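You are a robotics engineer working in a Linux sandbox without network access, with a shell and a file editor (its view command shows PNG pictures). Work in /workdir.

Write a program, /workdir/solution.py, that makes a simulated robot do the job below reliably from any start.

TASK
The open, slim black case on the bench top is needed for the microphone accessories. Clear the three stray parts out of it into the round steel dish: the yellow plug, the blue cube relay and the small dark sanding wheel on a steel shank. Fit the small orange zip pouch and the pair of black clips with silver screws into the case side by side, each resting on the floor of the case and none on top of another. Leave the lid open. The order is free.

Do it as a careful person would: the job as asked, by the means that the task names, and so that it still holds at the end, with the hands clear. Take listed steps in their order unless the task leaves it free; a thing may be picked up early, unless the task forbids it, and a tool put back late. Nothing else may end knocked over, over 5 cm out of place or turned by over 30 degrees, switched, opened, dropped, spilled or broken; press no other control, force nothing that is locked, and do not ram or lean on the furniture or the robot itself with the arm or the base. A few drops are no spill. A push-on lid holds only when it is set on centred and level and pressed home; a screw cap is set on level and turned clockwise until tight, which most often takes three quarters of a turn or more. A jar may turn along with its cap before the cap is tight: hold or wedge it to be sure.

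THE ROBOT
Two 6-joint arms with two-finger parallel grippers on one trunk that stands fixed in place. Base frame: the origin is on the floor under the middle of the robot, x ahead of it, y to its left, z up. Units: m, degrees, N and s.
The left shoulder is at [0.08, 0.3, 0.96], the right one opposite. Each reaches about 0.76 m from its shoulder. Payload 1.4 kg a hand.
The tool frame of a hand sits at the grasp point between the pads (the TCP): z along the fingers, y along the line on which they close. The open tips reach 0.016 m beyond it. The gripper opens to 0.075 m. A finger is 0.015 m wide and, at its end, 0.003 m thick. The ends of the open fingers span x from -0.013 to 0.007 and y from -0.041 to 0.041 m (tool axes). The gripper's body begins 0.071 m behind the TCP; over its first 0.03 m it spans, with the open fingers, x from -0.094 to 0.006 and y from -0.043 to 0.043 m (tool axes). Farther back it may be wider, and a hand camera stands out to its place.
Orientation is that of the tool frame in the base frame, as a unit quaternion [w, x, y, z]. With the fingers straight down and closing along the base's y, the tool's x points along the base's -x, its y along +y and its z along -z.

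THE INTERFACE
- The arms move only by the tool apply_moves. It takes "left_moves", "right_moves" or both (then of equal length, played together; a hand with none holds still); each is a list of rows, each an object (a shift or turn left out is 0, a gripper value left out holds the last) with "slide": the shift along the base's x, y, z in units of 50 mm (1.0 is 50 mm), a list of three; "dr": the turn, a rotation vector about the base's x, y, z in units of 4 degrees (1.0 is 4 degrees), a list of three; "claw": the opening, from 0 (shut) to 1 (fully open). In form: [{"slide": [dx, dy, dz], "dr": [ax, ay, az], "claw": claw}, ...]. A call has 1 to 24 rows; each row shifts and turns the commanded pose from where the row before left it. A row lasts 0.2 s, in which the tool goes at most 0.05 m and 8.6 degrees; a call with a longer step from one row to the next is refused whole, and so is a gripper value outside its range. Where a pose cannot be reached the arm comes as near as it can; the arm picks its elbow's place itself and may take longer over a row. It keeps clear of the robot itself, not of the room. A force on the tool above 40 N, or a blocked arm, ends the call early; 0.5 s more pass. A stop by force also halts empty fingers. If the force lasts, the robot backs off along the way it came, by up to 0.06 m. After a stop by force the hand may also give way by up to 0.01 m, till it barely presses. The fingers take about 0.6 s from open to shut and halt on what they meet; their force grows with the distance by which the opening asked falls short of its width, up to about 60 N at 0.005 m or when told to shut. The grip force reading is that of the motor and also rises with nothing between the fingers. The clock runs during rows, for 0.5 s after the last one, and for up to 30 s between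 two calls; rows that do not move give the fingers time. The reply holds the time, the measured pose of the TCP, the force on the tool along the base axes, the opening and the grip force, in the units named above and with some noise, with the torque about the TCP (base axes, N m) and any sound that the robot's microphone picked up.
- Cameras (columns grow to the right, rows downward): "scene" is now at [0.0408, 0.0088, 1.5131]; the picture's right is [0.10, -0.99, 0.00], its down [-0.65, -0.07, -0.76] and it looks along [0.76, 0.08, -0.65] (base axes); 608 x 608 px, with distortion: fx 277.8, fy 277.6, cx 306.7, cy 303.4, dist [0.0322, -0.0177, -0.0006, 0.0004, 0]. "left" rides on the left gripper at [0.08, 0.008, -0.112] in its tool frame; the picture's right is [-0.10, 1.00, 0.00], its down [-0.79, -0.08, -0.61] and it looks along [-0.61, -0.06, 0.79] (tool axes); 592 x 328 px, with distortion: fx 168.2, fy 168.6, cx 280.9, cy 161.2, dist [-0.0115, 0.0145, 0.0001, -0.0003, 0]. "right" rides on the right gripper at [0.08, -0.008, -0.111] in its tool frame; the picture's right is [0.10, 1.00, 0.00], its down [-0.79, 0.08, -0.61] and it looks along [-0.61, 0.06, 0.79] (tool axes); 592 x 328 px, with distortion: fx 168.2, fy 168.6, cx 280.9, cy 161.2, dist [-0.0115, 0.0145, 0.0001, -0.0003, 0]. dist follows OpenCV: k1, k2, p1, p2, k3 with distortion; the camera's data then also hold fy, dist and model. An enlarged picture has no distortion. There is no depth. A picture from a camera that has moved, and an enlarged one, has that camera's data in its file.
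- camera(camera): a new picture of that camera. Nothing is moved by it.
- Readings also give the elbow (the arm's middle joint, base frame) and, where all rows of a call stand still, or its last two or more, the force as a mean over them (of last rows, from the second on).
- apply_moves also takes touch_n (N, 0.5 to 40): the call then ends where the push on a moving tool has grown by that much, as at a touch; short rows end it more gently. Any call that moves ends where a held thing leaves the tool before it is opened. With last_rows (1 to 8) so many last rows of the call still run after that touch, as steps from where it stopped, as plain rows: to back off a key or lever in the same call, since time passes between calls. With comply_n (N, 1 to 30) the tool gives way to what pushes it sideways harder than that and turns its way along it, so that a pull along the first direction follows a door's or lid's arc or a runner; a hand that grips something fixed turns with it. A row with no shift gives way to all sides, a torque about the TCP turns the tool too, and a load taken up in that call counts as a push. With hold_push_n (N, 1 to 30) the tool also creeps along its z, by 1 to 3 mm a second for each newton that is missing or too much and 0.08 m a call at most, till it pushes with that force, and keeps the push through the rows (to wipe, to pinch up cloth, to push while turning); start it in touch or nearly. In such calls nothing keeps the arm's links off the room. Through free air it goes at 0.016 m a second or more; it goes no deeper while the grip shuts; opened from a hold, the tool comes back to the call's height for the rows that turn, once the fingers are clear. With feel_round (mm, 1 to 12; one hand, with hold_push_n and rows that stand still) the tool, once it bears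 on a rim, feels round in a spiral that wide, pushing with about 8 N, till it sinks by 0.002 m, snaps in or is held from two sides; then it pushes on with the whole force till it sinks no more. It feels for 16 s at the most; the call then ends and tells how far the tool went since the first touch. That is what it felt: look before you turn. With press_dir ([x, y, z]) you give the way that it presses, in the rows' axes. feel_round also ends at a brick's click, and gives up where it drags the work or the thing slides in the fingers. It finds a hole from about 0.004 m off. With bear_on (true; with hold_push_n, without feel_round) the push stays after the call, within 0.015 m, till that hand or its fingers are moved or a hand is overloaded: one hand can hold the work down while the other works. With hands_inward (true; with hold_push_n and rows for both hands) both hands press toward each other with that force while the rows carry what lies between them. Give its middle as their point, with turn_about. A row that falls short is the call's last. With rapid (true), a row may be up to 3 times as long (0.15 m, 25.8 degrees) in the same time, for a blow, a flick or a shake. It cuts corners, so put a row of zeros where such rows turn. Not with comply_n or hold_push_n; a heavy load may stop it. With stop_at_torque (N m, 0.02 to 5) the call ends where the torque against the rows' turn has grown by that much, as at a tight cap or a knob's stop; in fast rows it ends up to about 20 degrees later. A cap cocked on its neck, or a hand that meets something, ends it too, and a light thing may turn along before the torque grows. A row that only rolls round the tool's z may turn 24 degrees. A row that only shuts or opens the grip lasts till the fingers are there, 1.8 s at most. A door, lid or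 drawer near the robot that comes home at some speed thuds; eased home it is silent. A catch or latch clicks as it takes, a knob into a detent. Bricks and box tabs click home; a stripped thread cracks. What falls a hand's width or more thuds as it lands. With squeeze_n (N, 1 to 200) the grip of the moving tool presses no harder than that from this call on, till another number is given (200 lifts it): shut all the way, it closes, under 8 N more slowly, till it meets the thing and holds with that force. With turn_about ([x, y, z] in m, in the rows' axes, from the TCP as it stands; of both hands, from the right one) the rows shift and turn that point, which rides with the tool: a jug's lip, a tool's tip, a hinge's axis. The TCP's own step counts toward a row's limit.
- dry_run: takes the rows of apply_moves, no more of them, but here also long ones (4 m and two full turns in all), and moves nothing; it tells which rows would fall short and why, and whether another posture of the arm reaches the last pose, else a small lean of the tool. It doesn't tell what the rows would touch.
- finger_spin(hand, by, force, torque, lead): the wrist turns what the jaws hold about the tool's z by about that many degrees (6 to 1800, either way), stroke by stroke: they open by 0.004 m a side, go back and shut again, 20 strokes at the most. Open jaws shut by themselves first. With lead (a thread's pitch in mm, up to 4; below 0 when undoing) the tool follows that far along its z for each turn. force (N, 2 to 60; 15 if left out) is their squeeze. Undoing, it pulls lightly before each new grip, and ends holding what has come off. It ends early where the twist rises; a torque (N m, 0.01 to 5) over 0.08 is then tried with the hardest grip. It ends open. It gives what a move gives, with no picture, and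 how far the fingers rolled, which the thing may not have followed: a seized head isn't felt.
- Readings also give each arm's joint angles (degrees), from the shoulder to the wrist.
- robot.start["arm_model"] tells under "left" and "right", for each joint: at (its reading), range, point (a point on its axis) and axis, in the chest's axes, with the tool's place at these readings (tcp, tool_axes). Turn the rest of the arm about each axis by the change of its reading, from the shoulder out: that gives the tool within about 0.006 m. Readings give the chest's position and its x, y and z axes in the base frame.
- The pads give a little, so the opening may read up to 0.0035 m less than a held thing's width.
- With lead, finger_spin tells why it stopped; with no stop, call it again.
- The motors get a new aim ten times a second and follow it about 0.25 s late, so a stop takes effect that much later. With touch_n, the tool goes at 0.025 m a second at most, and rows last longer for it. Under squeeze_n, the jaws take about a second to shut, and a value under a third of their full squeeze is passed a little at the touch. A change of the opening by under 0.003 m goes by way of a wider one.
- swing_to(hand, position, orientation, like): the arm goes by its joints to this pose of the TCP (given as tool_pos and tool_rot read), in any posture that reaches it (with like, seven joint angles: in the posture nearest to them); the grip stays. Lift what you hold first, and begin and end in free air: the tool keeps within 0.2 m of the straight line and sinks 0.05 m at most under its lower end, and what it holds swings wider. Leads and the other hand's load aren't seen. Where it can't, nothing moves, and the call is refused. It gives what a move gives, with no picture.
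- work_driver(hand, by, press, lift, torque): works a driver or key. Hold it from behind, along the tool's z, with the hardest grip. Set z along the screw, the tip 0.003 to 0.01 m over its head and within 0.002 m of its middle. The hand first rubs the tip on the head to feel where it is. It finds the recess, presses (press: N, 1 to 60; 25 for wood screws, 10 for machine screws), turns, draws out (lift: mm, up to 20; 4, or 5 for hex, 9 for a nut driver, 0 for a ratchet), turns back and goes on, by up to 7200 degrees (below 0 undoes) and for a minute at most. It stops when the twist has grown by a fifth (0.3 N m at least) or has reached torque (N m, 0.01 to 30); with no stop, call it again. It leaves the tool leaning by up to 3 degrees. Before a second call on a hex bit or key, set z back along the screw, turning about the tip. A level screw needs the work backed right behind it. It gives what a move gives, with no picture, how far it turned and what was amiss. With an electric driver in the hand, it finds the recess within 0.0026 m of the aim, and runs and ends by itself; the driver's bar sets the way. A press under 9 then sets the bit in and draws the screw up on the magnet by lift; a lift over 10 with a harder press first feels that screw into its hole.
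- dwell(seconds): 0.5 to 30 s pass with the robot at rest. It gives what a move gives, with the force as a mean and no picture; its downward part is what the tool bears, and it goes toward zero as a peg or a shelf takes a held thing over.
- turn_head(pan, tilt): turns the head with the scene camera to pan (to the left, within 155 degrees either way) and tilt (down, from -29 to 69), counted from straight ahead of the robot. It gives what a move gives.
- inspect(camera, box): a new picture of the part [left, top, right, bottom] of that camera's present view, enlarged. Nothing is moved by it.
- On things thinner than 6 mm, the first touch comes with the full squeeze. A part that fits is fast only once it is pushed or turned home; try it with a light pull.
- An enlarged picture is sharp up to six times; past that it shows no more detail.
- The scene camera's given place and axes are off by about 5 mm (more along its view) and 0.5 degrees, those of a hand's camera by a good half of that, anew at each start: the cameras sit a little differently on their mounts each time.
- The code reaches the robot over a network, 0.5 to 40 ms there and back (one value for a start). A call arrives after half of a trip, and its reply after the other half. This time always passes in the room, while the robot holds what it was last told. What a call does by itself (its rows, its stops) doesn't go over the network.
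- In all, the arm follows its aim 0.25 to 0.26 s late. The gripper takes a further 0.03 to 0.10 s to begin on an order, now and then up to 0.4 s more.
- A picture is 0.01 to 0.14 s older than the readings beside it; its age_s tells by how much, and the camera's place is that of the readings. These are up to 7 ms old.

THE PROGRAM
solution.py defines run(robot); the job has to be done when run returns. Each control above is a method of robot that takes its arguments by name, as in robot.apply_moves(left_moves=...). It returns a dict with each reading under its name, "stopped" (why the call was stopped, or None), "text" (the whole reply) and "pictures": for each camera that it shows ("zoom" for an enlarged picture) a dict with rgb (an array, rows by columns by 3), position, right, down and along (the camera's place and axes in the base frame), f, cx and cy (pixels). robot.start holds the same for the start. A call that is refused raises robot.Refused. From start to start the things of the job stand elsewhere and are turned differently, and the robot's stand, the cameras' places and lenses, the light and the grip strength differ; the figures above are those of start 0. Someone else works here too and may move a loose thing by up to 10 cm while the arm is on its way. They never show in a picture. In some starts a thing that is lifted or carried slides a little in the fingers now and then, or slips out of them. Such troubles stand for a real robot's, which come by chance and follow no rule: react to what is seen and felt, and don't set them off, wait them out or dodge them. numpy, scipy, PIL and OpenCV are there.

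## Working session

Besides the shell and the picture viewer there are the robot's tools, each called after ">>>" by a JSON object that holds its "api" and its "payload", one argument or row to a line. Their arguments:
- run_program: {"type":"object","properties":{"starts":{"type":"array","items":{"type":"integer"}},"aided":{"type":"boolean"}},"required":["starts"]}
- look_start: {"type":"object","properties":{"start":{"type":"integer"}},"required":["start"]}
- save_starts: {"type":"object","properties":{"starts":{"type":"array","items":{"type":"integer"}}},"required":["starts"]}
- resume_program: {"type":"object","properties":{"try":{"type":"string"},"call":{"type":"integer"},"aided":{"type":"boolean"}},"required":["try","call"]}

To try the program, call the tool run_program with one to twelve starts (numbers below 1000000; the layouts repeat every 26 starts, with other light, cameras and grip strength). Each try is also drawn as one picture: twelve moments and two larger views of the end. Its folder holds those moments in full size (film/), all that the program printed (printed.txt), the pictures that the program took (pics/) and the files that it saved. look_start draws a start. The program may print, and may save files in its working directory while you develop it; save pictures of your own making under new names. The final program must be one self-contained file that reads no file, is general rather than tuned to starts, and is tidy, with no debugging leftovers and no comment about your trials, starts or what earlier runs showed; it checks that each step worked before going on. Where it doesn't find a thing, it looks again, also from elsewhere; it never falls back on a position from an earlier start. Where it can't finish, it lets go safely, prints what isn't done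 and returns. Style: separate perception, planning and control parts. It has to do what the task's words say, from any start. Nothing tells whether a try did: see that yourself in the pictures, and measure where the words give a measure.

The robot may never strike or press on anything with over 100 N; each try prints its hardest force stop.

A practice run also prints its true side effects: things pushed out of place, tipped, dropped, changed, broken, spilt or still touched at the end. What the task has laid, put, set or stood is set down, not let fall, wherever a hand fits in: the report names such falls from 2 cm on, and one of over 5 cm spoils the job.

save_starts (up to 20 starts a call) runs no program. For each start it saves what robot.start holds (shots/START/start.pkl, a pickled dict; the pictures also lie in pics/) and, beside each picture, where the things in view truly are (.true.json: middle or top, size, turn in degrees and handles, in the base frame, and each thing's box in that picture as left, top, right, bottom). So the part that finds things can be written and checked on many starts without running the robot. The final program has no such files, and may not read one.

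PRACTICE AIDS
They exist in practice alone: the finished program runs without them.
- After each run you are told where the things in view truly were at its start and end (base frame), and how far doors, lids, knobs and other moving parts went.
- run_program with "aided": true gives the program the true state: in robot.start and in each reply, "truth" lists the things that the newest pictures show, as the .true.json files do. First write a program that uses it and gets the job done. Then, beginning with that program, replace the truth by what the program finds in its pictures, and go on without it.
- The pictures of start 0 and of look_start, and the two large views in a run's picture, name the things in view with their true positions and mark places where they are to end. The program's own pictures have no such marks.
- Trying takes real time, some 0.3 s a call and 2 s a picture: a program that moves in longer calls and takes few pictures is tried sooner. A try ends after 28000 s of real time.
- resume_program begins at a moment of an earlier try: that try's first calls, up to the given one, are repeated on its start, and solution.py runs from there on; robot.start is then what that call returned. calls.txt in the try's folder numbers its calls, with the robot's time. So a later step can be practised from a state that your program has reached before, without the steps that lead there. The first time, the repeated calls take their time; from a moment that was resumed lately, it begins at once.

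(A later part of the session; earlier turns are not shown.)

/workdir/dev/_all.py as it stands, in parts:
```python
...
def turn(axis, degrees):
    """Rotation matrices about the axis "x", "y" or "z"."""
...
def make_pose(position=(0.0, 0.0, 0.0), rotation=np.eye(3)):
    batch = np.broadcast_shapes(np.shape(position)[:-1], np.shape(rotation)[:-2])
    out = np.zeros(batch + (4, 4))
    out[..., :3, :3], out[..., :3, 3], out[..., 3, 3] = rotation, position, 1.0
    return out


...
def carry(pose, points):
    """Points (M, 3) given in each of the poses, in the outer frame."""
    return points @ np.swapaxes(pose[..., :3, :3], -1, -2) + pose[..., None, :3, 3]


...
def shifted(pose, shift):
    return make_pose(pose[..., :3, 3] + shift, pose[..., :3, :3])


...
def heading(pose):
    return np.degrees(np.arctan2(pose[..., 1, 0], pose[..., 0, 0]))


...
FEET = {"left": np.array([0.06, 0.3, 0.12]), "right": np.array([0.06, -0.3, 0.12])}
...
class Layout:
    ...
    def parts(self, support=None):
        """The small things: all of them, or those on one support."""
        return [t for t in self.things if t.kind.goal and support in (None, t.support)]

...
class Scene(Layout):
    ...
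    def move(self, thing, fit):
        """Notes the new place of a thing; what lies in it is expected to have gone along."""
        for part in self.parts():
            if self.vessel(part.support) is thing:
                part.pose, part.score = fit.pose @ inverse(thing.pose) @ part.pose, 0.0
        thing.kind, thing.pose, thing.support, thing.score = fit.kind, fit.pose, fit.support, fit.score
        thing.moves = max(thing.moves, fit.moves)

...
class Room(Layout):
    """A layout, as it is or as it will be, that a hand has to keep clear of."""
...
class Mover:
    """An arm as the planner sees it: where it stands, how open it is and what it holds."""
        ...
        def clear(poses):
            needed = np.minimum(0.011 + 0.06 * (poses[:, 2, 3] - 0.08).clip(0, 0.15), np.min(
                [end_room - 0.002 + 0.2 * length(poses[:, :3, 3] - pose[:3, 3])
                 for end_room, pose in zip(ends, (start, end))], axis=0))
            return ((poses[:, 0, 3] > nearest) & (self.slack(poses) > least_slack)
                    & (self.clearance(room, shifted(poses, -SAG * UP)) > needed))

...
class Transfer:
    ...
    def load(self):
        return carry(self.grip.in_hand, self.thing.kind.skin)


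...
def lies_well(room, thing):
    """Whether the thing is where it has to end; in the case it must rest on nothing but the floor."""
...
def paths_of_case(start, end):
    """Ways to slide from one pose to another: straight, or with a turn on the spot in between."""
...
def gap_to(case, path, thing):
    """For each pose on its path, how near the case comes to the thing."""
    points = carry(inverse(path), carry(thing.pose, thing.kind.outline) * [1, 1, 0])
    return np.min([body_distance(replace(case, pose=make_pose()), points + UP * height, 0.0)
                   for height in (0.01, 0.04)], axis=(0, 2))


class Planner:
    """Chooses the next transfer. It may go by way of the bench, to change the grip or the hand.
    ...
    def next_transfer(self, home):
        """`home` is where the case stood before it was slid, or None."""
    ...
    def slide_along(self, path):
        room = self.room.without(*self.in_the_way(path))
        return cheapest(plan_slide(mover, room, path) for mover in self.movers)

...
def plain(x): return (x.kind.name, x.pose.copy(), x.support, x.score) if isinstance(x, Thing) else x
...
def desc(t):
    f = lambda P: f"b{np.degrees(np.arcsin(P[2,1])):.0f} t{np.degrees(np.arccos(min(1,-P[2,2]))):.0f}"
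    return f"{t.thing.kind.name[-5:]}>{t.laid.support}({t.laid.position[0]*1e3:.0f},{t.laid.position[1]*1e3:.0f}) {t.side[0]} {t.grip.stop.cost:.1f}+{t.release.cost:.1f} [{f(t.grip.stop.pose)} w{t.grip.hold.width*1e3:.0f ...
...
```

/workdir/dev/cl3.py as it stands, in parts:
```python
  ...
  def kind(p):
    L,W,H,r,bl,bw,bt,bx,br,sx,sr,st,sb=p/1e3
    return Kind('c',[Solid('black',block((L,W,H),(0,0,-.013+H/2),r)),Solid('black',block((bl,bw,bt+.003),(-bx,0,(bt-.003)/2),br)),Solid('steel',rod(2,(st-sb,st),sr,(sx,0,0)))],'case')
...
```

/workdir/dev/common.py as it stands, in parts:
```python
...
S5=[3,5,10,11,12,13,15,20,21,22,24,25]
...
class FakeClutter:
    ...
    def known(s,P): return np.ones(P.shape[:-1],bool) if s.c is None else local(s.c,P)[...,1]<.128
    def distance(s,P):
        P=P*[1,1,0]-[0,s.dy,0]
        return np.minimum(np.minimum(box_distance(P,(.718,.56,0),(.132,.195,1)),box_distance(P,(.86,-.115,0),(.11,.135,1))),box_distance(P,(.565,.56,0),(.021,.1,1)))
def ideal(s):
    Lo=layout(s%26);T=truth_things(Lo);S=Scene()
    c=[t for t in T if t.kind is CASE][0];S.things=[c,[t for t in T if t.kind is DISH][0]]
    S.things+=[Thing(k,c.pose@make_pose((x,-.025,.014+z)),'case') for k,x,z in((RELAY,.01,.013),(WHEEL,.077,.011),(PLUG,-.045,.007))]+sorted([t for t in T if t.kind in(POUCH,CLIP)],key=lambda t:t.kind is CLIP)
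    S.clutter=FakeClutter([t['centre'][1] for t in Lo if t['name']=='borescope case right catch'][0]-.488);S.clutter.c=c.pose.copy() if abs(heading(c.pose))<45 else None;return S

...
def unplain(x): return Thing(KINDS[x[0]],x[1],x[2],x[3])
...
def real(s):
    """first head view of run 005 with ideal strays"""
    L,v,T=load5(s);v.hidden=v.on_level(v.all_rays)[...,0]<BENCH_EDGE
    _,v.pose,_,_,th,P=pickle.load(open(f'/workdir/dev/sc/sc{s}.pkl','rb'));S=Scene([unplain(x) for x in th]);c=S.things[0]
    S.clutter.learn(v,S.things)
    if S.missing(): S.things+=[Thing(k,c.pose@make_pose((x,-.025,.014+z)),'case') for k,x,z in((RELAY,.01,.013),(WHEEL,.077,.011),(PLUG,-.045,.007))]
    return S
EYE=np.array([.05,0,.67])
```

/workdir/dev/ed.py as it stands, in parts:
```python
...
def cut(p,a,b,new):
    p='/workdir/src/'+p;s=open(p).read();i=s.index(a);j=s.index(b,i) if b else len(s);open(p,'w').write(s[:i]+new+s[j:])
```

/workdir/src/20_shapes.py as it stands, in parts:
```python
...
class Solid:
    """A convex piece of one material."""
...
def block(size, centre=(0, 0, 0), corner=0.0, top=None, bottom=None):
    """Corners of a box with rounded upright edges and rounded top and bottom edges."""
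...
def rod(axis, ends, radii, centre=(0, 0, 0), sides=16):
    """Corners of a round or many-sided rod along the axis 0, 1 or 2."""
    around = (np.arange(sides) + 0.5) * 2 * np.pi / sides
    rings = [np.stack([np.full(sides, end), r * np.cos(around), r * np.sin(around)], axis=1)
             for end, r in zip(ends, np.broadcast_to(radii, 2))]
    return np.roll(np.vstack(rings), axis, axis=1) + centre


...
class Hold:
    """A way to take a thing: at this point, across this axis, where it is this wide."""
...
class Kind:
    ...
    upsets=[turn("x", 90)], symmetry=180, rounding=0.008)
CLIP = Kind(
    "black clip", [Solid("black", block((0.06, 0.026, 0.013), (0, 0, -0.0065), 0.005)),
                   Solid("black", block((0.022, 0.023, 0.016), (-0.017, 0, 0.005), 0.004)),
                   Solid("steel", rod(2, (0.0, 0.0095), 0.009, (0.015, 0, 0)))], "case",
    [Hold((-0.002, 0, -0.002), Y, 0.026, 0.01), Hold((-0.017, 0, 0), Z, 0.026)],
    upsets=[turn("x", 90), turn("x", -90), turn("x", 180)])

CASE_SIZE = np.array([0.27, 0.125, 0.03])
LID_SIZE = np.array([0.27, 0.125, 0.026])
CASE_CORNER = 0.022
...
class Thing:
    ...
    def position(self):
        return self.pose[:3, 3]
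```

```bash
cd /workdir && cat src/80_control.py src/90_job.py dev/hook.py dev/common.py dev/plan1.py dev/par.sh dev/ed.py
```

```text
# ======================================================================================
# Control
# ======================================================================================

ROWS_A_CALL = 24
ROW_UNITS = np.repeat([0.05, np.radians(4.0)], 3)
STILL = {"slide": [0.0] * 3, "dr": [0.0] * 3}


class Setback(Exception):
    """A step has not worked; the job goes on with a new look at the bench."""


class Head:
    """The scene camera, which looks at the bench from one fixed pose."""

    def __init__(self, robot):
        self.robot = robot
        robot.turn_head(pan=3, tilt=48)
        self.lens = View(robot.start["pictures"]["scene"])

    def look(self, arms=()):
        """An enlarged view of the bench, in which these arms count as hiding what they cover."""
        tiles = []
        for left in (-0.66, -0.07):
            box = np.array([[left, -0.34], [left + 0.6, 0.26]]) * self.lens.focal + self.lens.centre
            reply = self.robot.inspect(camera="scene", box=box.ravel().astype(int).tolist())
            tiles.append(View(reply["pictures"]["zoom"]))
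        view = tiles[0]
        view.join(tiles[1])
        view.hidden = ((view.on_level(view.all_rays)[..., 0] < BENCH_EDGE)
                       | view.cover(*[piece for arm in arms for piece in arm.bulk()]))
        keep("head", np.packbits(view.hidden))  #dev
        return view


class Arm:
    """One arm with its gripper and camera. It is told true poses and makes up for its errors."""

    def __init__(self, robot, side):
        self.robot, self.side, self.reply = robot, side, robot.start
        self.command = read_pose(robot.start, side)
        self.given_mount = inverse(self.command) @ View(robot.start["pictures"][side]).pose
        self.mount = self.given_mount
        self.errors = ArmErrors(side)
        self.mirror = np.array([1, 1, 1, 1, 1, 1] if side == "left" else [-1, 1, 1, 1, -1, -1])

    @property
    def pose(self):
        return self.errors.truth(read_pose(self.reply, self.side))

    @property
    def opening(self):
        return self.reply[self.side + "_opening"]

    @property
    def mover(self):
        return Mover(self.side, self.errors.stand(), self.opening)

    def posture(self, joints):
        """The pose at these angles of the left arm, or at their mirror image for the right."""
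        return self.mover.poses(self.mirror * np.array(joints, float))

    def play(self, rows, **options):
        """Runs rows and keeps track of the commanded pose, from which the next rows will count."""
        self.reply = self.robot.apply_moves(**{self.side + "_moves": rows}, **options)
        read = read_pose(self.reply, self.side)
        short = re.search(r"out of reach.*?row (\d+).*short by ([\d.]+) m and ([\d.]+) deg",
                          self.reply["text"])
        done, metres, degrees = map(float, short.groups()) if short else (len(rows), 0.0, 0.0)
        for row in rows[:int(done)]:
            self.command = nudged(self.command, ROW_UNITS * (row["slide"] + row["dr"]))
        lag = step_between(self.command, read).reshape(2, 3)
        lost = np.maximum([metres, np.radians(degrees)], length(lag) - [0.02, 0.08])
        if short or self.reply["stopped"] or lost.any(): note("STOP", lost, self.reply["stopped"], short and short.group(0))  #dev
        self.command = nudged(self.command, (lag.T * np.minimum(lost / (length(lag) + 1e-9), 1)).T.ravel())
        if self.reply["stopped"]:
            self.command = read
        if self.reply["stopped"] or done < len(rows) or metres > 0.01:
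            raise Setback(f"the {self.side} arm stopped short")

    def send(self, commands):
        """Runs through these poses, which are given as the arm would read them."""
        rows = []
        for before, command in itertools.pairwise([self.command, *commands]):
            slide, spin = (step_between(before, command) / ROW_UNITS).reshape(2, 3)
            count = int(max(length(slide) / 0.95, length(spin) / 2.1)) + 1
            rows += [{"slide": (slide / count).tolist(), "dr": (spin / count).tolist()}] * count
        for first in range(0, len(rows), ROWS_A_CALL):
            self.play(rows[first:first + ROWS_A_CALL])

    def follow(self, way, stride=2):
        self.send([self.errors.reading(pose) for pose in way[::-stride][::-1]])

    def move_straight(self, pose, pace=0.008):
        self.follow(line_between(self.pose, pose, pace)[1:], stride=1)

    def settle(self, pose, aside=0.0012, height=0.0015):
        """Shifts the command until the soft arm is this near to the pose, or bears on something."""
        aim = self.errors.reading(pose)
        for _ in range(5):
            miss = pose[:3, 3] - self.pose[:3, 3]
            off_level = np.abs(miss[2] - 0.0005) > height
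            bent = length(step_between(self.command, read_pose(self.reply, self.side))[3:])
            if bent > np.radians(1.7) or (length(miss[:2]) < aside and not off_level):
                break
            lead = self.command[:3, 3] - aim[:3, 3] + miss * [0.9, 0.9, 0.6 * off_level]
            self.send([shifted(aim, np.clip(lead, [-0.008, -0.008, -0.011], [0.008, 0.008, 0.013]))])
        note("   settle", _, "miss", (pose - self.pose)[:3, 3] * 1e3, "lead", (self.command - aim)[:3, 3] * 1e3, "bent", np.degrees(bent).round(1), "elbow", arm_joints(self.side, aim)[2].round())  #dev

    def open_to(self, width):
        self.play([dict(STILL, claw=float(min(width / FULL_OPENING, 1.0)))])

    def shut(self, squeeze):
        self.play([dict(STILL, claw=0.0)], squeeze_n=squeeze)

    def holds(self, width):
        note("   opening", round(self.opening * 1e3, 1), "of", width * 1e3, self.reply[self.side + "_grasp_force"])  #dev
        return max(width - 0.011, 0.003) < self.opening < width + 0.006

    def measure_mount(self):
        """By what step the camera sits off its given pose, as one look at the fingers tells."""
        x, y = View(self.robot.start["pictures"][self.side]).centre.astype(int).tolist()
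        reply = self.robot.inspect(camera=self.side, box=[x - 70, y - 50, x + 70, y + 28])
        view = View(reply["pictures"]["zoom"])
        view.pose = self.given_mount
        return find_fingers([view], self.opening)

    def look(self, pattern, load=()):
        """A view from the hand at its true pose. Each look teaches the arm more of its errors."""
        view = View(self.robot.camera(camera=self.side)["pictures"][self.side])
        read = view.pose @ inverse(self.given_mount)
        reach = 34 if len(self.errors.postures) < 3 else 12
        fix = pattern.locate(view, self.errors.truth(read), self.mount, reach)
        note("   fix", None if fix is None else (step_between(self.errors.truth(read), fix[0])[:3] * 1e3, np.sqrt(np.diag(fix[1]))[:3] * 1e3))  #dev
        if fix:
            self.errors.learn(read, *fix)
        tool = self.errors.truth(read)
        view.pose = tool @ self.mount
        view.hidden = grown(view.cover(*[carry(tool, piece)
                                         for piece in [*hand_pieces(self.opening), *load]]), 3)
        keep("hand", view.pose, np.packbits(view.hidden))  #dev
        return view

    def look_closer(self, view, points):
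        """An enlarged view of the part of a view that shows these points."""
        pixels = view.project(points)
        box = np.clip([pixels.min(axis=0) - 35, pixels.max(axis=0) + 35], 0, view.size[::-1])
        reply = self.robot.inspect(camera=self.side, box=box.ravel().astype(int).tolist())
        closer = View(reply["pictures"]["zoom"])
        closer.pose = view.pose
        closer.hidden = view.sample(~view.hidden, carry(view.pose, closer.all_rays)) < 0.99
        keep("hand", closer.pose, np.packbits(closer.hidden))  #dev
        return closer

    def bulk(self):
        """Convex pieces that hold the whole arm, with room to spare."""
        mover, cube = self.mover, combinations(*[(-1, 1)] * 3)
        joints = carry(mover.stand, arm_chain(self.side, mover.joints(self.pose))[1])
        hand = [*hand_pieces(self.opening), block((0.22, 0.07, 0.07), (0.012, 0, -0.122))]
        return [(points[:, None] + spare * cube).reshape(-1, 3) for points, spare in
                [(joints[k:k + 2], 0.055) for k in range(4)]
                + [(carry(self.pose, piece), 0.012) for piece in hand]]


# ======================================================================================
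# The job
# ======================================================================================

PARKED = (38, 95, 95, 75, 0, 0)
CALIBRATING = ((-22, 58, 43, 70, -3, 65), (-12, 82, 72, 75, 0, 0), (-26, 57, 46, 53, 3, -66),
               (-27, 72, 59, 73, 3, -64), (-40, 70, 60, 70, 0, 30), (-38, 60, 45, 60, 0, -40))


class Job:
    ROUNDS = 36
    SQUEEZE, CASE_SQUEEZE = 30, 20

    def __init__(self, robot):
        self.arms = {side: Arm(robot, side) for side in FEET}
        self.head = Head(robot)
        self.scene = Scene()
        self.pattern = None
        self.calibrated = set()
        self.home_of_case = None  # where the case stood before it was slid
        self.false_alarms = 0
        self.rng = np.random.default_rng(0)

    @property
    def room(self):
        return Room(self.scene.things, self.scene.clutter)

    @property
    def planner(self):
        return Planner([arm.mover for arm in self.arms.values()], self.room, self.rng)

    def travel(self, arm, pose, **load):
        way = replace(arm.mover, **load).way(self.room, arm.pose, pose)
        if way is None:
            raise Setback("no free way")
        arm.follow(way)

    def park(self, arm):
        for _ in range(4):
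            try:
                if length(step_between(arm.pose, arm.posture(PARKED))[:3]) > 0.04:
                    self.travel(arm, arm.posture(PARKED))
                return
            except Setback:
                note("   park failed")  #dev
                with suppress(Setback):
                    arm.move_straight(arm.mover.drawn_back(arm.pose, 0.04, 0.0))

    def calibrate(self, arm):
        """Finds where the hand's camera sits, and how the arm's true pose differs from the read."""
        def visits(postures):
            for joints in postures:
                with suppress(Setback):
                    if arm.mover.clearance(self.room, arm.posture(joints)[None])[0] > 0.025:
                        self.travel(arm, arm.posture(joints))
                        yield

        steps = [arm.measure_mount() for _ in itertools.islice(visits(CALIBRATING), 3)]
        arm.mount = nudged(arm.given_mount, np.median(steps or [np.zeros(6)], axis=0))
        for _ in visits(CALIBRATING):
            arm.look(self.pattern)
            if len(arm.errors.postures) >= 4:
                break
        self.calibrated.add(arm.side)

    def survey(self):
        """Looks at the bench with the head, and with a hand where the head cannot see."""
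        view, scene = self.head.look(), self.scene
        scene.doubt_what_differs(view)
        scene.clear_up(view)
        scene.clutter.learn(view, scene.things)
        self.pattern = BenchPattern(view, view.cover_of(*scene.things))
        report(scene)  #dev
        self.look_from_elsewhere(view)
        report(scene)  #dev

    def look_from_elsewhere(self, head_view):
        scene, arm = self.scene, self.arms["left"]
        unseen = np.vstack([spots_on(name, scene.vessel(name), 0.015) for name in VESSELS]) + 0.008 * UP
        unseen = unseen[~self.room.in_sight(head_view.eye, unseen)]
        for _ in range(3):
            doubted = [carry(t.pose, t.kind.skin) + 0.003 * UP for t in scene.parts() if not t.score]
            targets = np.vstack(doubted + [unseen if scene.missing() else unseen[:0]])
            if not len(targets):
                break
            if arm.side not in self.calibrated:
                self.calibrate(arm)
            for pose, shown in plan_look(arm.mover, self.room, arm.mount, targets, self.rng):
                with suppress(Setback):
                    self.travel(arm, pose)
                    note("LOOK", shown.mean().round(2), pose[:3, 3] * 1e3)  #dev
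                    scene.clear_up(arm.look_closer(arm.look(self.pattern), targets[shown]))
                    break

    def glance(self, arm, target, load=()):
        """Makes sure from above the target that neither it nor anything near it has moved."""
        views = [arm.look(self.pattern, load), self.head.look([arm])]
        keep("check", target, *self.scene.things)  #dev
        for thing in self.scene.things:
            if thing is target or (thing.support == "bench" and length(thing.position - arm.pose[:3, 3]) < 0.3):
                before = thing.pose
                in_place = self.scene.find_again(views, thing)
                if thing.pose is not before:
                    raise Setback(f"the {thing.kind.name} has moved")
                if thing is target and in_place is False and self.false_alarms < 1:
                    self.false_alarms += 1
                    thing.score = 0.0
                    raise Setback(f"the {thing.kind.name} is not to be seen")
        self.false_alarms = 0

    def grasp(self, arm, plan, squeeze):
        stop = plan.grip.stop
        arm.open_to(stop.opening)
        self.travel(arm, stop.above_empty)
        arm.settle(stop.above_empty, 0.003, 0.01)
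        self.glance(arm, plan.thing)
        plan.thing.score = 0.0
        arm.move_straight(stop.pose)
        arm.settle(stop.pose)
        arm.shut(squeeze)
        if not arm.holds(plan.grip.hold.width):
            self.let_go(arm, stop)
            raise Setback(f"the fingers have missed the {plan.thing.kind.name}")

    def let_go(self, arm, stop):
        arm.open_to(max(stop.opening, arm.opening + 0.008))
        arm.move_straight(stop.above_empty)

    def slide_case(self, arm, plan):
        self.grasp(arm, plan, self.CASE_SQUEEZE)
        if self.home_of_case is None:
            self.home_of_case = plan.thing.pose
        arm.robot.camera(camera="scene")  #dev
        arm.move_straight(plan.release.pose, pace=0.005)
        arm.robot.camera(camera="scene")  #dev
        arm.settle(plan.release.pose, 0.01, 0.003)
        self.scene.move(plan.thing, plan.laid)
        arm.robot.camera(camera="scene")  #dev
        self.let_go(arm, plan.release)

    def carry_over(self, arm, plan):
        self.grasp(arm, plan, self.SQUEEZE)
        self.scene.things.remove(plan.thing)
        width = plan.grip.hold.width
        with suppress(Setback):
            arm.move_straight(plan.grip.stop.above_full)
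        for _ in range(4):
            if not arm.holds(width):
                raise Setback(f"the {plan.thing.kind.name} has slipped")
            try:
                self.travel(arm, plan.release.above_full, load=plan.load)
                arm.settle(plan.release.above_full, 0.003, 0.01)
                self.glance(arm, self.scene.vessel(plan.laid.support), [plan.load])
                arm.move_straight(plan.release.pose)
                arm.settle(shifted(plan.release.pose, -0.002 * UP), 0.003)
                if arm.holds(width):
                    break
            except Setback as setback:
                note("SETBACK carrying", setback)  #dev
                if arm.holds(width):
                    plan = self.planner.another_release(plan)
        self.scene.things.append(plan.laid)
        self.let_go(arm, plan.release)

    def run(self):
        for arm in self.arms.values():
            arm.follow(arm.mover.leg(arm.pose, arm.posture(PARKED)))
        for _ in range(self.ROUNDS):
            self.survey()
            plan = self.planner.next_transfer(self.home_of_case)
            while plan and plan.side not in self.calibrated:
                self.park(self.arms["left"])
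                self.calibrate(self.arms[plan.side])
                plan = self.planner.next_transfer(self.home_of_case)
            if plan is None:
                break
            note("PLAN", desc(plan))  #dev
            arm = self.arms[plan.side]
            for other in self.arms.values():
                if other is not arm:
                    self.park(other)
            try:
                (self.carry_over if plan.thing.kind.goal else self.slide_case)(arm, plan)
            except Setback as setback:
                note("SETBACK", setback)  #dev
            self.park(arm)
        for arm in self.arms.values():
            self.park(arm)


def run(robot):
    Job(robot).run()


# ---- development hooks
import pickle, time, traceback
PREV = []; LOG = []; LINES = []; T0 = [0.0]; TRUTH = [None]
np.set_printoptions(suppress=True, precision=1, linewidth=250)
def note(*a): LINES.append(f"[{sum(e[0] != 'keep' for e in LOG) - 1}] " + " ".join(str(x) for x in a).replace("array", "").replace("np.float64", "").replace("np.float32", ""))
def plain(x): return (x.kind.name, x.pose.copy(), x.support, x.score) if isinstance(x, Thing) else x
def keep(*a): LOG.append(("keep", [plain(x) for x in a], None))
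def desc(t):
    f = lambda P: f"b{np.degrees(np.arcsin(P[2,1])):.0f} t{np.degrees(np.arccos(min(1,-P[2,2]))):.0f}"
    return f"{t.thing.kind.name[-5:]}>{t.laid.support}({t.laid.position[0]*1e3:.0f},{t.laid.position[1]*1e3:.0f}) {t.side[0]} {t.grip.stop.cost:.1f}+{t.release.cost:.1f} [{f(t.grip.stop.pose)} w{t.grip.hold.width*1e3:.0f}|{f(t.release.pose)}]"
def report(scene):
    keep("scene", *scene.things)
    now = [f"{t.kind.name[-5:].strip()}:{t.support[0]}({t.position[0]*1e3:.0f},{t.position[1]*1e3:.0f},{heading(t.pose):.0f}{'' if t.pose[2,2] > .9 else 'U'}){t.score:.2f}" for t in scene.things]
    new = [x for x in now if x not in PREV] + ["MISSING " + k.name for k in scene.missing()]; PREV[:] = now
    if new: note("SCENE", *new)
class Logged:
    def __init__(s, r): s._r = r; s.start = r.start; s.Refused = r.Refused; LOG.append(("start", {}, r.start))
    def __getattr__(s, n):
        def f(**k):
            r = getattr(s._r, n)(**k); LOG.append((n, k, r))
            for key in r:
                if "sound" in key or "hear" in key: note("   SOUND", key, r[key])
            return r
        return f
_run = run
def run(robot):
    LOG.clear(); LINES.clear(); t = time.process_time()
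    try: _run(Logged(robot))
    except Exception: note(traceback.format_exc()); print("CRASH", traceback.format_exc()[-600:])
    finally:
        note("cpu", round(time.process_time() - t))
        open("notes.txt", "w").write("\n".join(LINES) + "\n"); pickle.dump(LOG, open("log.pkl", "wb"))
import glob,pickle,sys,time,os
_src=''.join(open(f).read() for f in sorted(glob.glob('/workdir/src/*.py')))+open('/workdir/dev/hook.py').read()
open('/workdir/dev/_all.py','w').write(_src)
exec(compile(_src,'/workdir/dev/_all.py','exec'))
np.set_printoptions(suppress=True,linewidth=220,precision=2)
NAMES={'flap wheel':WHEEL,'steel parts dish':DISH,'relay':RELAY,'power connector':PLUG,'zip pouch':POUCH,'microphone case':CASE,'microphone clip':CLIP}
def truth_things(tr):
    o=[]
    for t in tr:
        k=NAMES.get(t['name'])
        if k is None or 'centre' not in t or t['centre'][2]<0.8 or (k is POUCH and t['size'][0]>0.15): continue
        p=np.array(t['centre'])-BENCH_ORIGIN
        if k in(CASE,DISH): p[2]=0
        o.append(Thing(k,make_pose(p,turn('z',t['yaw']))))
    return o
def load5(s):
    L=pickle.load(open(f'/workdir/runs/005_start{s}/log.pkl','rb'))
    Zs=[r for n,k,r in L if n=='inspect' and k['camera']=='scene']
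    v=View(Zs[0]['pictures']['zoom']);v.join(View(Zs[1]['pictures']['zoom']))
    tr=L[0][2]['truth']
    return L,v,truth_things(tr)
S5=[3,5,10,11,12,13,15,20,21,22,24,25]
def show(v,things,scale=1,g=.55,box=None):
    x0,y0,x1,y1=box or (0,0,v.size[1],v.size[0])
    M=np.array([[scale,0,-x0*scale],[0,scale,-y0*scale]],float)
    im=cv2.warpAffine((255*(v.rgb[...,::-1]/255.)**g).astype(np.uint8),M,(int((x1-x0)*scale),int((y1-y0)*scale)),flags=cv2.INTER_CUBIC)
    for t in things:
        for c in [s.corners for s in t.kind.solids]+t.kind.extras:
            h=cv2.convexHull(((v.project(carry(t.pose,c))-[x0,y0])*scale*16).astype(np.int32));cv2.polylines(im,[h],True,(0,255,0),1,cv2.LINE_AA,4)
    return im
def grid(ims,cols):
    h=max(i.shape[0] for i in ims);w=max(i.shape[1] for i in ims)
    ims=[np.pad(i,((0,h-i.shape[0]),(0,w-i.shape[1]),(0,0))) for i in ims];ims+=[ims[0]*0]*(-len(ims)%cols)
    return np.vstack([np.hstack(ims[i:i+cols]) for i in range(0,len(ims),cols)])
sys.path.insert(0,'/workdir/dev')
from lay import layout
class FakeClutter:
    def __init__(s,dy): s.dy=dy
    def known(s,P): return np.ones(P.shape[:-1],bool) if s.c is None else local(s.c,P)[...,1]<.128
    def distance(s,P):
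        P=P*[1,1,0]-[0,s.dy,0]
        return np.minimum(np.minimum(box_distance(P,(.718,.56,0),(.132,.195,1)),box_distance(P,(.86,-.115,0),(.11,.135,1))),box_distance(P,(.565,.56,0),(.021,.1,1)))
def ideal(s):
    Lo=layout(s%26);T=truth_things(Lo);S=Scene()
    c=[t for t in T if t.kind is CASE][0];S.things=[c,[t for t in T if t.kind is DISH][0]]
    S.things+=[Thing(k,c.pose@make_pose((x,-.025,.014+z)),'case') for k,x,z in((RELAY,.01,.013),(WHEEL,.077,.011),(PLUG,-.045,.007))]+sorted([t for t in T if t.kind in(POUCH,CLIP)],key=lambda t:t.kind is CLIP)
    S.clutter=FakeClutter([t['centre'][1] for t in Lo if t['name']=='borescope case right catch'][0]-.488);S.clutter.c=c.pose.copy() if abs(heading(c.pose))<45 else None;return S

KINDS={k.name:k for k in NAMES.values()}|{'black case':CASE,'steel dish':DISH}
def unplain(x): return Thing(KINDS[x[0]],x[1],x[2],x[3])
def loadlog(run): return pickle.load(open(sorted(glob.glob(f'/workdir/runs/{run}/log.pkl' if '_' in run else f'/workdir/runs/*_start{run}/log.pkl'))[-1],'rb'))
def replay(run):
    """yields (call index, what, views, things, truth)"""
    L=loadlog(run);i=-1;zs=[];scene=[];vs=[];truth=None
    for n,k,r in L:
        if n!='keep':
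            i+=1
            if n=='inspect' and k['camera']=='scene': zs.append(r['pictures']['zoom'])
            elif n=='inspect': pic=r['pictures']['zoom']
            elif n=='camera': pic=r['pictures'][k['camera']]
        elif k[0] in('head','hand'):
            if k[0]=='head': v=View(zs[-2]);v.join(View(zs[-1]))
            else: v=View(pic);v.pose=k[1]
            v.hidden=np.unpackbits(k[-1])[:v.size[0]*v.size[1]].reshape(v.size)>0;vs=vs[-1:]+[v];yield i,k[0],vs,scene
        elif k[0]=='scene': scene=[unplain(x) for x in k[1:]];yield i,'scene',vs,scene
        elif k[0]=='check':
            sc=[unplain(x) for x in k[2:]]
            for t in sc: t.target=k[1] is not None and np.allclose(t.pose,k[1][1])
            yield i,'check',vs,sc
def label(im,t): cv2.putText(im,str(t),(4,16),0,.55,(0,255,255),1,cv2.LINE_AA);return im
def real(s):
    """first head view of run 005 with ideal strays"""
    L,v,T=load5(s);v.hidden=v.on_level(v.all_rays)[...,0]<BENCH_EDGE
    _,v.pose,_,_,th,P=pickle.load(open(f'/workdir/dev/sc/sc{s}.pkl','rb'));S=Scene([unplain(x) for x in th]);c=S.things[0]
    S.clutter.learn(v,S.things)
    if S.missing(): S.things+=[Thing(k,c.pose@make_pose((x,-.025,.014+z)),'case') for k,x,z in((RELAY,.01,.013),(WHEEL,.077,.011),(PLUG,-.045,.007))]
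    return S
EYE=np.array([.05,0,.67])
from common import *
rng=np.random.default_rng(0)
for s in map(int,sys.argv[1:]):
    S=real(s) if s in S5 else ideal(s);t0=time.time();o='';home=None;LINES.clear();c=S.things[0];o=f'{c.position[:2]} {heading(c.pose):.0f}'
    for _ in range(18):
        t=Planner([Mover(k,make_pose()) for k in FEET],Room(S.things,S.clutter),EYE,rng).next_transfer(home)
        if t is None: break
        o+=' | '+(desc(t) if t.cost>(10 if t.laid.support=="bench" else 7) or not t.thing.kind.goal else f'{t.thing.kind.name[-5:]}>{t.laid.support[0]} {t.side[0]}{t.cost:.0f}')
        if not t.thing.kind.goal:
            home=t.thing.pose if home is None else home;S.move(t.thing,t.laid);o+=f' h{heading(c.pose):.0f}'
        else: S.things.remove(t.thing);S.things.append(t.laid)
    R=Room(S.things,S.clutter)
    print(s,f'{time.time()-t0:.0f}s','UNDONE',[t.kind.name for t in S.parts() if not lies_well(R,t)],o,LINES[:1],flush=True)
#!/bin/bash
# par.sh script args... : one process per arg, two at a time
export OMP_NUM_THREADS=1 OPENBLAS_NUM_THREADS=1; s=$1; shift; cd /workdir/dev
printf "%s\n" "$@" | xargs -P2 -n1 timeout 280 python3 $s
def sub(p,old,new):
    p='/workdir/src/'+p;s=open(p).read();assert s.count(old)==1,(p,old,s.count(old));open(p,'w').write(s.replace(old,new))
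def cut(p,a,b,new):
    p='/workdir/src/'+p;s=open(p).read();i=s.index(a);j=s.index(b,i) if b else len(s);open(p,'w').write(s[:i]+new+s[j:])
```

```bash
cd /workdir && cat dev/e.py dev/cl3.py dev/cl2.py dev/fp.py dev/q1.py dev/q2.py dev/chk.py dev/lay.py; ls runs
```

```text
from ed import *
sub('30_view.py','''        plain = grey * ramp(yellow, 0.4, 0.25)
''','''        plain = grey * ramp(yellow, 0.4, 0.25)
        matt, around = (cv2.morphologyEx(lighter, cv2.MORPH_OPEN, disk(size)) for size in (3, 10))
''')
sub('30_view.py','"black": plain * ramp(lighter, -0.1, -0.55)','"black": plain * ramp(matt, -0.1, -0.55)')
sub('30_view.py','"steel": plain * ramp(lighter, -1.1, -0.5)','"steel": plain * np.maximum(ramp(lighter, -1.0, -0.5), ramp(lighter - around, 0.3, 0.6))')
from common import *
def mk(rgb,pose,f,c,hidden):
    v=View.__new__(View);v.rgb,v.pose,v.focal,v.centre,v.distortion,v.softened=rgb,pose,f,c,np.zeros(5),{}
    v.hidden=v.on_level(v.all_rays)[...,0]<BENCH_EDGE if hidden is None else hidden;return v
def views():
    o=[]
    for f in sorted(glob.glob('/workdir/dev/sc/end_*.pkl')):
        *a,th=pickle.load(open(f,'rb'));o.append((mk(*a),Scene([unplain(x) for x in th])))
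    for s in (2,8,12,13,20,25,4,22):
        *a,th,P=pickle.load(open(f'/workdir/dev/sc/sc{s}.pkl','rb'));o.append((mk(*a,None),Scene([unplain(x) for x in th])))
    return o
if __name__=='__main__':
  D=[(S.finder(v,t.support,t),t) for v,S in views() for t in S.things if t.kind is CLIP]
  for f,t in D[6:8]: t.pose=shifted(t.pose,(-.007,-.003,0))
  def kind(p):
    L,W,H,r,bl,bw,bt,bx,br,sx,sr,st,sb=p/1e3
    return Kind('c',[Solid('black',block((L,W,H),(0,0,-.013+H/2),r)),Solid('black',block((bl,bw,bt+.003),(-bx,0,(bt-.003)/2),br)),Solid('steel',rod(2,(st-sb,st),sr,(sx,0,0)))],'case')
  def sc(k): return np.array([f.refine(replace(t,kind=k),.002).score for f,t in D])
  print(sc(CLIP))
  rng=np.random.default_rng(int(sys.argv[1]));m=np.array([60,26,13,5,22,23,12,17,4,15,9,9.5,2.]);sd=np.array([1.5,1,1,1,1.5,1.5,1,1,1,1,.6,1,1.5])
  for it in range(10):
    Q=rng.normal(m,sd,(44,13)).clip(.3);Q[:,3]=np.minimum(Q[:,3],Q[:,2]/2);c=np.array([sc(kind(q)).mean() for q in Q]);e=Q[np.argsort(-c)[:10]];m=e.mean(0);sd=.6*sd+.4*e.std(0)
  print(m,'\n',sc(kind(m)),sc(kind(m)).mean())
from common import *
ims=[]
for run in ['010_start1','010_start2','010_start6','010_start8']:
    i,w,vs,th=[x for x in replay(run) if x[1]=='scene'][-1];v=vs[-1];S=Scene(th)
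    pickle.dump((v.rgb,v.pose,v.focal,v.centre,v.hidden,[plain(t) for t in th]),open(f'sc/end_{run}.pkl','wb'))
    C=[t for t in th if t.kind is CLIP];p=v.project(np.vstack([carry(t.pose,CLIP.corners) for t in C]));c=p.mean(0).astype(int);b=(*(c-[70,50]),*(c+[70,50]))
    m=np.dstack([v.materials[k] for k in('case','black','steel')])[b[1]:b[3],b[0]:b[2]];e=length(v.edges)[b[1]:b[3],b[0]:b[2]]
    ims+=[show(v,[],2.2,.6,b),show(v,C,2.2,.6,b),cv2.resize((m*255).astype(np.uint8),None,fx=2.2,fy=2.2),cv2.resize((np.dstack([e]*3)*255).astype(np.uint8),None,fx=2.2,fy=2.2)]
cv2.imwrite('../v/a.png',grid(ims,4))
from common import *
for run in sys.argv[1:]:
    last=None;o={}
    for i,w,vs,th in replay(run):
        if w!='scene' or i==last or vs[-1].size[1]<1000: continue
        last=i;S=Scene(th)
        if i>320: break
        for k in (CLIP,WHEEL,POUCH,RELAY,PLUG):
            f=S.search(vs[-1],k)
            if f.score>.15: o.setdefault((k.name[-5:],f.support[0],*(f.position[:2]*50).round().astype(int)*20,'U'*int(f.pose[2,2]<.9)),[]).append(f.score)
    print(run,' | '.join(' '.join(map(str,k))+f' {max(v):.2f}' for k,v in o.items()))
from common import *
L=[x for x in loadlog(sys.argv[1]) if x[0]!='keep']
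for i,(n,k,r) in enumerate(L):
    if n=='apply_moves' and (r['stopped'] or 'out of reach' in r['text']):
        sd='left' if 'left_moves' in k else 'right';P=read_pose(r,sd)
        print(i,len(k[sd+'_moves']),P[:3,3]*1e3,arm_joints(sd,P).round(),r[sd+'_ft_force'],r['stopped'],[l[:330] for l in r['text'].split('\n') if 'reach' in l and i<450])
from common import *
L=[x for x in loadlog(sys.argv[1]) if x[0]!='keep'];np.set_printoptions(precision=0)
R=[tuple(map(int,a.split('-'))) for a in sys.argv[2:]]
cmd={s:read_pose(L[0][2],s) for s in FEET}
for i,(n,k,r) in enumerate(L):
    if n=='apply_moves':
        sd='left' if 'left_moves' in k else 'right';P=read_pose(r,sd);zs=[]
        for row in k[sd+'_moves']: cmd[sd]=nudged(cmd[sd],np.r_[np.array(row.get('slide',[0,0,0]))*.05,np.radians(row.get('dr',[0,0,0]))*4]);zs.append(cmd[sd][2,3]*1e3)
        st=step_between(cmd[sd],P)
        if any(a<=i<=b for a,b in R): print(i,len(zs),P[:3,3]*1e3,'lag',st[:3]*1e3,np.degrees(st[3:]),'F',np.array(r[sd+'_ft_force']),'cam',carry(P,np.array([[.088,0,-.122]]))[0]*1e3,'op',round(r[sd+'_opening']*1e3),'z',round(min(zs)),round(max(zs)))
        if r['stopped'] or 'out of reach' in r['text']: cmd[sd]=P
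from common import *
ims=[]
for a in sys.argv[1:]:
    run,calls=a.split(':');calls=list(map(int,calls.split(',')))
    D={}
    for i,w,vs,sc in replay(run):
        if i in calls:
            D[i]=[]
            for v in (vs if w=='check' else vs[-1:]):
                v.rgb=v.rgb.copy();v.rgb[v.hidden&~grown(v.hidden,-1)]=(255,0,255)
                D[i].append(label(show(v,sc,.9,box=(30,80,1000,500)) if v.size[1]>1000 else show(v,sc,min(873/v.size[1],378/v.size[0])),f'{run} {i}'))
    ims+=sum(D.values(),[])
cv2.imwrite('/workdir/v/a.png',grid(ims,2))
import json,pickle
def layout(s):
    T={}
    for c in ('scene','left','right'):
        for t in json.load(open(f'/workdir/shots/{s}/pics/000_{c}.true.json'))['things']:
            T[(t['name'],tuple(t.get('centre',t.get('top'))))]=t
    return list(T.values())
if __name__=='__main__':
  for s in list(range(26))+[26,31,36,39]:
    o=f'{s:2d} '
    T=layout(s)
    for nm,ab in(('microphone case','C'),('steel parts dish','D'),('zip pouch','P'),('microphone clip','c'),('flap wheel','w')):
        for t in T:
            if t['name']==nm and 'centre' in t and t['centre'][2]>.8 and not(ab=='P' and t['size'][0]>.15):
                o+=f"{ab}({t['centre'][0]*1e3:.0f},{t['centre'][1]*1e3:.0f}"+(f",{t['yaw']:.0f}) " if ab!='D' else ') ')
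    print(o)
  for s in (13,10,5):
    print(s,[(t['name'],t.get('centre',t.get('top')),t.get('size'),t.get('yaw')) for t in layout(s) if t.get('centre',t.get('top'))[2]>.8 and t['name'] not in('microphone case','steel parts dish','microphone clip','flap wheel','relay','power connector')])
003_start0
004_start0
004_start26
005_start10
005_start11
005_start12
005_start13
005_start15
005_start20
005_start21
005_start22
005_start24
005_start25
005_start3
005_start5
006_start0
006_start3
007_start12
007_start22
007_start3
008_start12
008_start22
008_start3
009_start13
009_start5
010_start1
010_start2
010_start4
010_start6
010_start8
010_start9
```

View /workdir/start0/pics/000_scene.png

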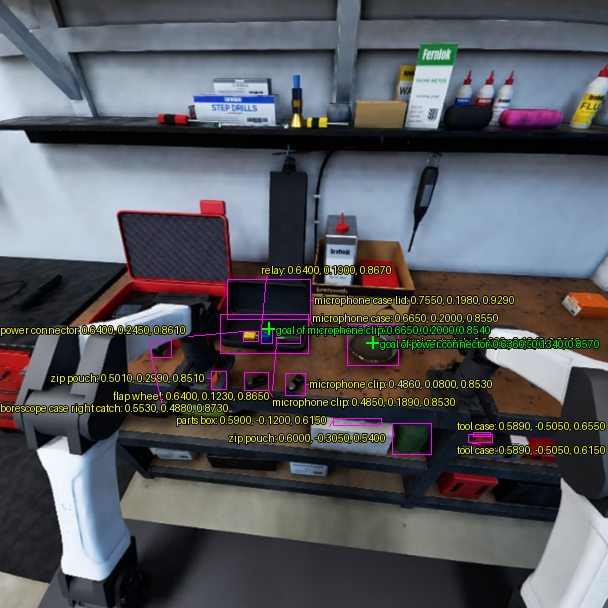

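```bash
cd /workdir/dev && cat > e.py <<'E'
from ed import *
cut('20_shapes.py','CLIP = Kind(','CASE_SIZE = ','''CLIP = Kind(
    "black clip", [Solid("black", block((0.06, 0.026, 0.012), (0, 0, -0.007), 0.0045)),
                   Solid("black", block((0.021, 0.0226, 0.015), (-0.0173, 0, 0.0047), 0.0042)),
                   Solid("steel", rod(2, (0.008, 0.01), 0.0086, (0.0147, 0, 0)))], "case",
    [Hold((-0.002, 0, -0.002), Y, 0.026, 0.01), Hold((-0.017, 0, 0), Z, 0.026)],
    extras=[rod(2, (-0.001, 0.008), 0.0086, (0.0147, 0, 0))],
    upsets=[turn("x", 90), turn("x", -90), turn("x", 180)])

''')
E
python3 e.py && python3 lay.py | head -26
cat > plan1.py <<'E'
from common import *
rng=np.random.default_rng(0)
for s in map(int,sys.argv[1:]):
    S=real(s) if s in S5 else ideal(s);t0=time.time();o='';home=None;LINES.clear();c=S.things[0];o=f'{c.position[:2]} {heading(c.pose):.0f}'
    for _ in range(18):
        t=Planner([Mover(k,make_pose()) for k in FEET],Room(S.things,S.clutter),EYE,rng).next_transfer(home)
        if t is None: break
        o+=' | '+(desc(t) if t.cost>(10 if t.laid.support=="bench" else 7) or not t.thing.kind.goal else f'{t.thing.kind.name[-5:]}>{t.laid.support[0]} {t.side[0]}{t.cost:.0f}')
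        if not t.thing.kind.goal:
            home=t.thing.pose if home is None else home;S.move(t.thing,t.laid);o+=f' h{heading(c.pose):.0f}'
        else: S.things.remove(t.thing);S.things.append(t.laid)
    R=Room(S.things,S.clutter)
    pickle.dump(([plain(t) for t in S.things],home),open(f'sc/fin{s}.pkl','wb'))
    print(s,f'{time.time()-t0:.0f}s','UNDONE',[t.kind.name for t in S.parts() if not lies_well(R,t)],o,LINES[:1],flush=True)
E
./par.sh plan1.py 10 20
```

```text
 0 C(665,200,-91) D(636,-134) P(501,299,20) c(486,80,148) c(485,189,117) w(640,123,-90) 
 1 C(665,250,-91) D(573,-122) P(508,346,82) c(531,137,35) c(504,232,-26) w(640,173,-90) 
 2 C(665,200,-91) D(586,-128) P(506,288,164) c(488,90,-9) c(489,182,-27) w(640,123,-90) 
 3 C(654,247,-94) D(513,-4) P(510,340,159) c(506,164,-59) c(511,246,-45) w(620,171,-93) 
 4 C(665,200,-91) D(606,-58) P(542,323,97) c(503,82,-176) c(493,220,-153) w(640,123,-90) 
 5 C(669,83,92) D(570,-178) P(501,241,-28) c(528,17,-165) c(513,113,168) 
 6 C(665,250,-91) D(593,-43) P(516,374,43) c(553,126,15) c(540,210,-1) w(640,173,-90) 
 7 C(665,150,-91) D(538,-138) P(473,242,89) c(534,57,120) c(496,121,-8) w(640,73,-90) 
 8 C(665,200,-91) D(546,-169) P(539,295,129) c(548,83,-107) c(490,183,-9) w(640,123,-90) 
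 9 C(665,200,-91) D(596,-174) P(514,298,-160) c(517,77,168) c(541,200,33) w(640,123,-90) 
10 C(635,206,98) D(616,-104) P(487,330,-112) c(489,97,162) c(481,175,-74) 
11 C(665,200,-91) D(569,-171) P(490,319,100) c(542,123,43) c(552,200,-87) w(640,123,-90) 
12 C(665,250,-91) D(608,-101) P(500,362,93) c(492,157,-12) c(468,233,-88) w(640,173,-90) 
13 C(696,241,-7) D(629,-13) P(503,309,78) c(522,118,175) c(477,198,62) w(771,208,-6) 
14 C(635,159,-92) D(629,-112) P(519,271,70) c(498,75,78) c(484,147,-22) w(609,82,-91) 
15 C(641,172,79) D(637,-103) P(505,302,-104) c(496,80,-156) c(481,188,131) w(679,244,80) 
16 C(665,200,-91) D(591,-76) P(502,328,87) c(492,97,60) c(521,183,-21) w(640,123,-90) 
17 C(645,191,-82) D(616,-64) P(494,287,-8) c(530,104,111) c(501,197,-157) w(632,111,-81) 
18 C(665,150,-91) D(629,-94) P(513,226,25) c(541,68,2) c(525,134,-111) w(640,73,-90) 
19 C(634,229,-88) D(563,-63) P(494,362,67) c(490,141,-14) c(481,237,-146) w(614,150,-87) 
20 C(651,197,99) D(574,-152) P(500,281,13) c(504,114,-29) c(479,220,6) 
21 C(665,150,-91) D(525,-228) P(519,238,170) c(549,35,-166) c(554,165,-15) w(640,73,-90) 
22 C(665,250,-91) D(539,-19) P(526,378,112) c(545,175,-169) c(540,266,-34) w(640,173,-90) 
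23 C(665,150,-91) D(528,-195) P(514,222,167) c(503,20,-63) c(499,134,-167) w(640,73,-90) 
24 C(695,148,3) D(609,-166) P(520,250,-90) c(484,48,163) c(491,145,-27) w(774,129,4) 
25 C(696,156,1) D(537,-159) P(518,314,50) c(496,68,-25) c(495,219,24) w(774,134,2) 
20 183s UNDONE [] [0.65 0.2 ] 100 | pouch>b l7 |  clip>b l6 |  clip>b l7 | case>bench(558,221) l 1.8+1.8 [b10 t36 w26|b10 t36] h175 | relay>dish(580,-119) l 2.7+6.0 [b5 t45 w28|b7 t52] | wheel>b l9 | wheel>d r1 |  plug>dish(547,-155) l 2.1+6.9 [b0 t40 w26|b-6 t49] | pouch>c l4 |  clip>c l4 |  clip>c l5 ['[-1]    nearer inf 18 [((16.3), ([558., 221.]), (175.0)), ((16.4), ([558., 201.]), (175.0)), ((16.6), ([558., 181.]), (175.0)), ((16.8), ([560., 221.]), (-170.0))]']
10 205s UNDONE [] [0.64 0.21] 98 | pouch>bench(523,392) l 9.7+4.5 [b-5 t60 w40|b-4 t61] |  clip>b l5 |  clip>b l8 | case>bench(559,233) l 2.3+2.3 [b10 t46 w26|b10 t46] h173 | wheel>dish(606,-92) l 1.2+7.3 [b0 t40 w22|b-7 t46] | relay>dish(636,-68) l 2.7+6.8 [b5 t45 w28|b9 t54] |  plug>bench(529,61) l 1.1+10.9 [b0 t25 w26|b8 t25] |  plug>d r4 | pouch>c l1 |  clip>c l5 |  clip>case(477,226) l 0.6+6.9 [b0 t35 w26|b-1 t35] ['[-1]    nearer inf 26 [((16.7), ([559., 233.]), (173.0)), ((16.8), ([559., 213.]), (173.0)), ((17.0), ([559., 193.]), (173.0)), ((17.1), ([559., 213.]), (-172.0))]']
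```

```bash
cd /workdir/dev && cat > w4.py <<'E'
from common import *
rng=np.random.default_rng(0)
for s in map(int,sys.argv[1:]):
    S=real(s);th,home=pickle.load(open(f'sc/fin{s}.pkl','rb'));S.things=[unplain(x) for x in th]
    P=Planner([Mover(k,make_pose()) for k in FEET],Room(S.things,S.clutter),EYE,rng);case,dish=S.things[:2]
    for sh in ((-.004,0,0),(-.014,0,0),(-.014,-.012,0)):
      for path in paths_of_case(case.pose,shifted(home,sh)):
        o=carry(path,case.kind.outline);sl=P.slide_along(path)
        print(s,sh,len(path),(S.clutter.distance(o).min()*1e3).round(),(gap_to(case,path,dish).min()*1e3).round(),S.clutter.known(o).all(),sl and desc(sl),o[~S.clutter.known(o)][:2,:2].ravel())
E
./par.sh w4.py 10 20; cat cl1.py
```

```text
20 (-0.004, 0, 0) 35 13.0 125.0 False case>bench(643,201) l 3.3+3.3 [b10 t41 w26|b10 t41] [0.74 0.11 0.75 0.11]
20 (-0.004, 0, 0) 31 14.0 117.0 False case>bench(643,201) l 3.3+3.3 [b10 t41 w26|b10 t41] [0.75 0.1  0.75 0.11]
20 (-0.004, 0, 0) 31 16.0 125.0 False case>bench(643,201) l 3.0+3.0 [b10 t36 w26|b10 t36] [0.58 0.35 0.58 0.35]
20 (-0.014, 0, 0) 34 11.0 125.0 False case>bench(633,201) l 2.9+2.9 [b10 t36 w26|b10 t36] [0.74 0.11 0.74 0.11]
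20 (-0.014, 0, 0) 30 21.0 116.0 False case>bench(633,201) l 3.0+3.0 [b10 t36 w26|b10 t36] [0.75 0.1  0.75 0.11]
20 (-0.014, 0, 0) 30 16.0 125.0 False case>bench(633,201) l 2.6+2.6 [b10 t31 w26|b10 t31] [0.58 0.35 0.58 0.35]
20 (-0.014, -0.012, 0) 35 11.0 113.0 False case>bench(633,189) l 3.0+3.0 [b10 t36 w26|b10 t36] [0.74 0.11 0.74 0.11]
20 (-0.014, -0.012, 0) 31 12.0 104.0 False case>bench(633,189) l 3.2+3.2 [b10 t31 w26|b10 t31] [0.74 0.1  0.75 0.09]
20 (-0.014, -0.012, 0) 31 19.0 113.0 False case>bench(633,189) l 2.6+2.6 [b10 t31 w26|b10 t31] [0.58 0.35 0.58 0.35]
10 (-0.004, 0, 0) 33 16.0 91.0 False case>bench(636,213) l 3.1+3.1 [b10 t41 w26|b10 t41] [0.74 0.11 0.75 0.11]
10 (-0.004, 0, 0) 30 28.0 71.0 False case>bench(636,213) l 3.1+3.1 [b10 t41 w26|b10 t41] [0.74 0.11 0.73 0.1 ]
10 (-0.004, 0, 0) 30 20.0 94.0 False case>bench(636,213) l 3.1+3.1 [b10 t41 w26|b10 t41] [0.57 0.36 0.58 0.36]
10 (-0.014, 0, 0) 32 16.0 91.0 False case>bench(626,213) l 2.7+2.7 [b10 t36 w26|b10 t36] [0.73 0.11 0.57 0.36]
10 (-0.014, 0, 0) 29 35.0 71.0 False case>bench(626,213) l 2.7+2.7 [b10 t36 w26|b10 t36] [0.74 0.11 0.73 0.1 ]
10 (-0.014, 0, 0) 29 20.0 95.0 False case>bench(626,213) l 2.5+2.5 [b10 t31 w26|b10 t31] [0.57 0.36 0.58 0.36]
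10 (-0.014, -0.012, 0) 34 16.0 83.0 False case>bench(626,201) l 2.8+2.8 [b10 t36 w26|b10 t36] [0.73 0.11 0.57 0.36]
10 (-0.014, -0.012, 0) 30 26.0 59.0 False case>bench(626,201) l 2.8+2.8 [b10 t36 w26|b10 t36] [0.74 0.09 0.74 0.1 ]
10 (-0.014, -0.012, 0) 30 20.0 83.0 False case>bench(626,201) l 2.5+2.5 [b10 t31 w26|b10 t31] [0.57 0.36 0.58 0.36]
from common import *
def topview(S,extra=()):
    C=S.clutter;im=np.full(C.free.shape+(3,),90,np.uint8);im[C.seen]=255;im[~C.seen&(C.distances>.07)]=190;im[C.distances<0]=(0,0,200)
    for t in list(S.things)+list(extra):
        for so in t.kind.solids:
            p=(carry(t.pose,so.corners)[:,:2]-C.cells[0,0,:2])/C.CELL;cv2.polylines(im,[cv2.convexHull(p[:,::-1].astype(np.int32))],True,(255,0,0) if t in S.things else (0,160,0))
    return im[::-1,::-1][30:290,100:500].copy()
if __name__=='__main__':
  ims=[]
  for s in (5,10,15,20,13,24):
    S=real(s);ims.append(label(topview(S),s))
  cv2.imwrite('../v/a.png',grid(ims,3))
```

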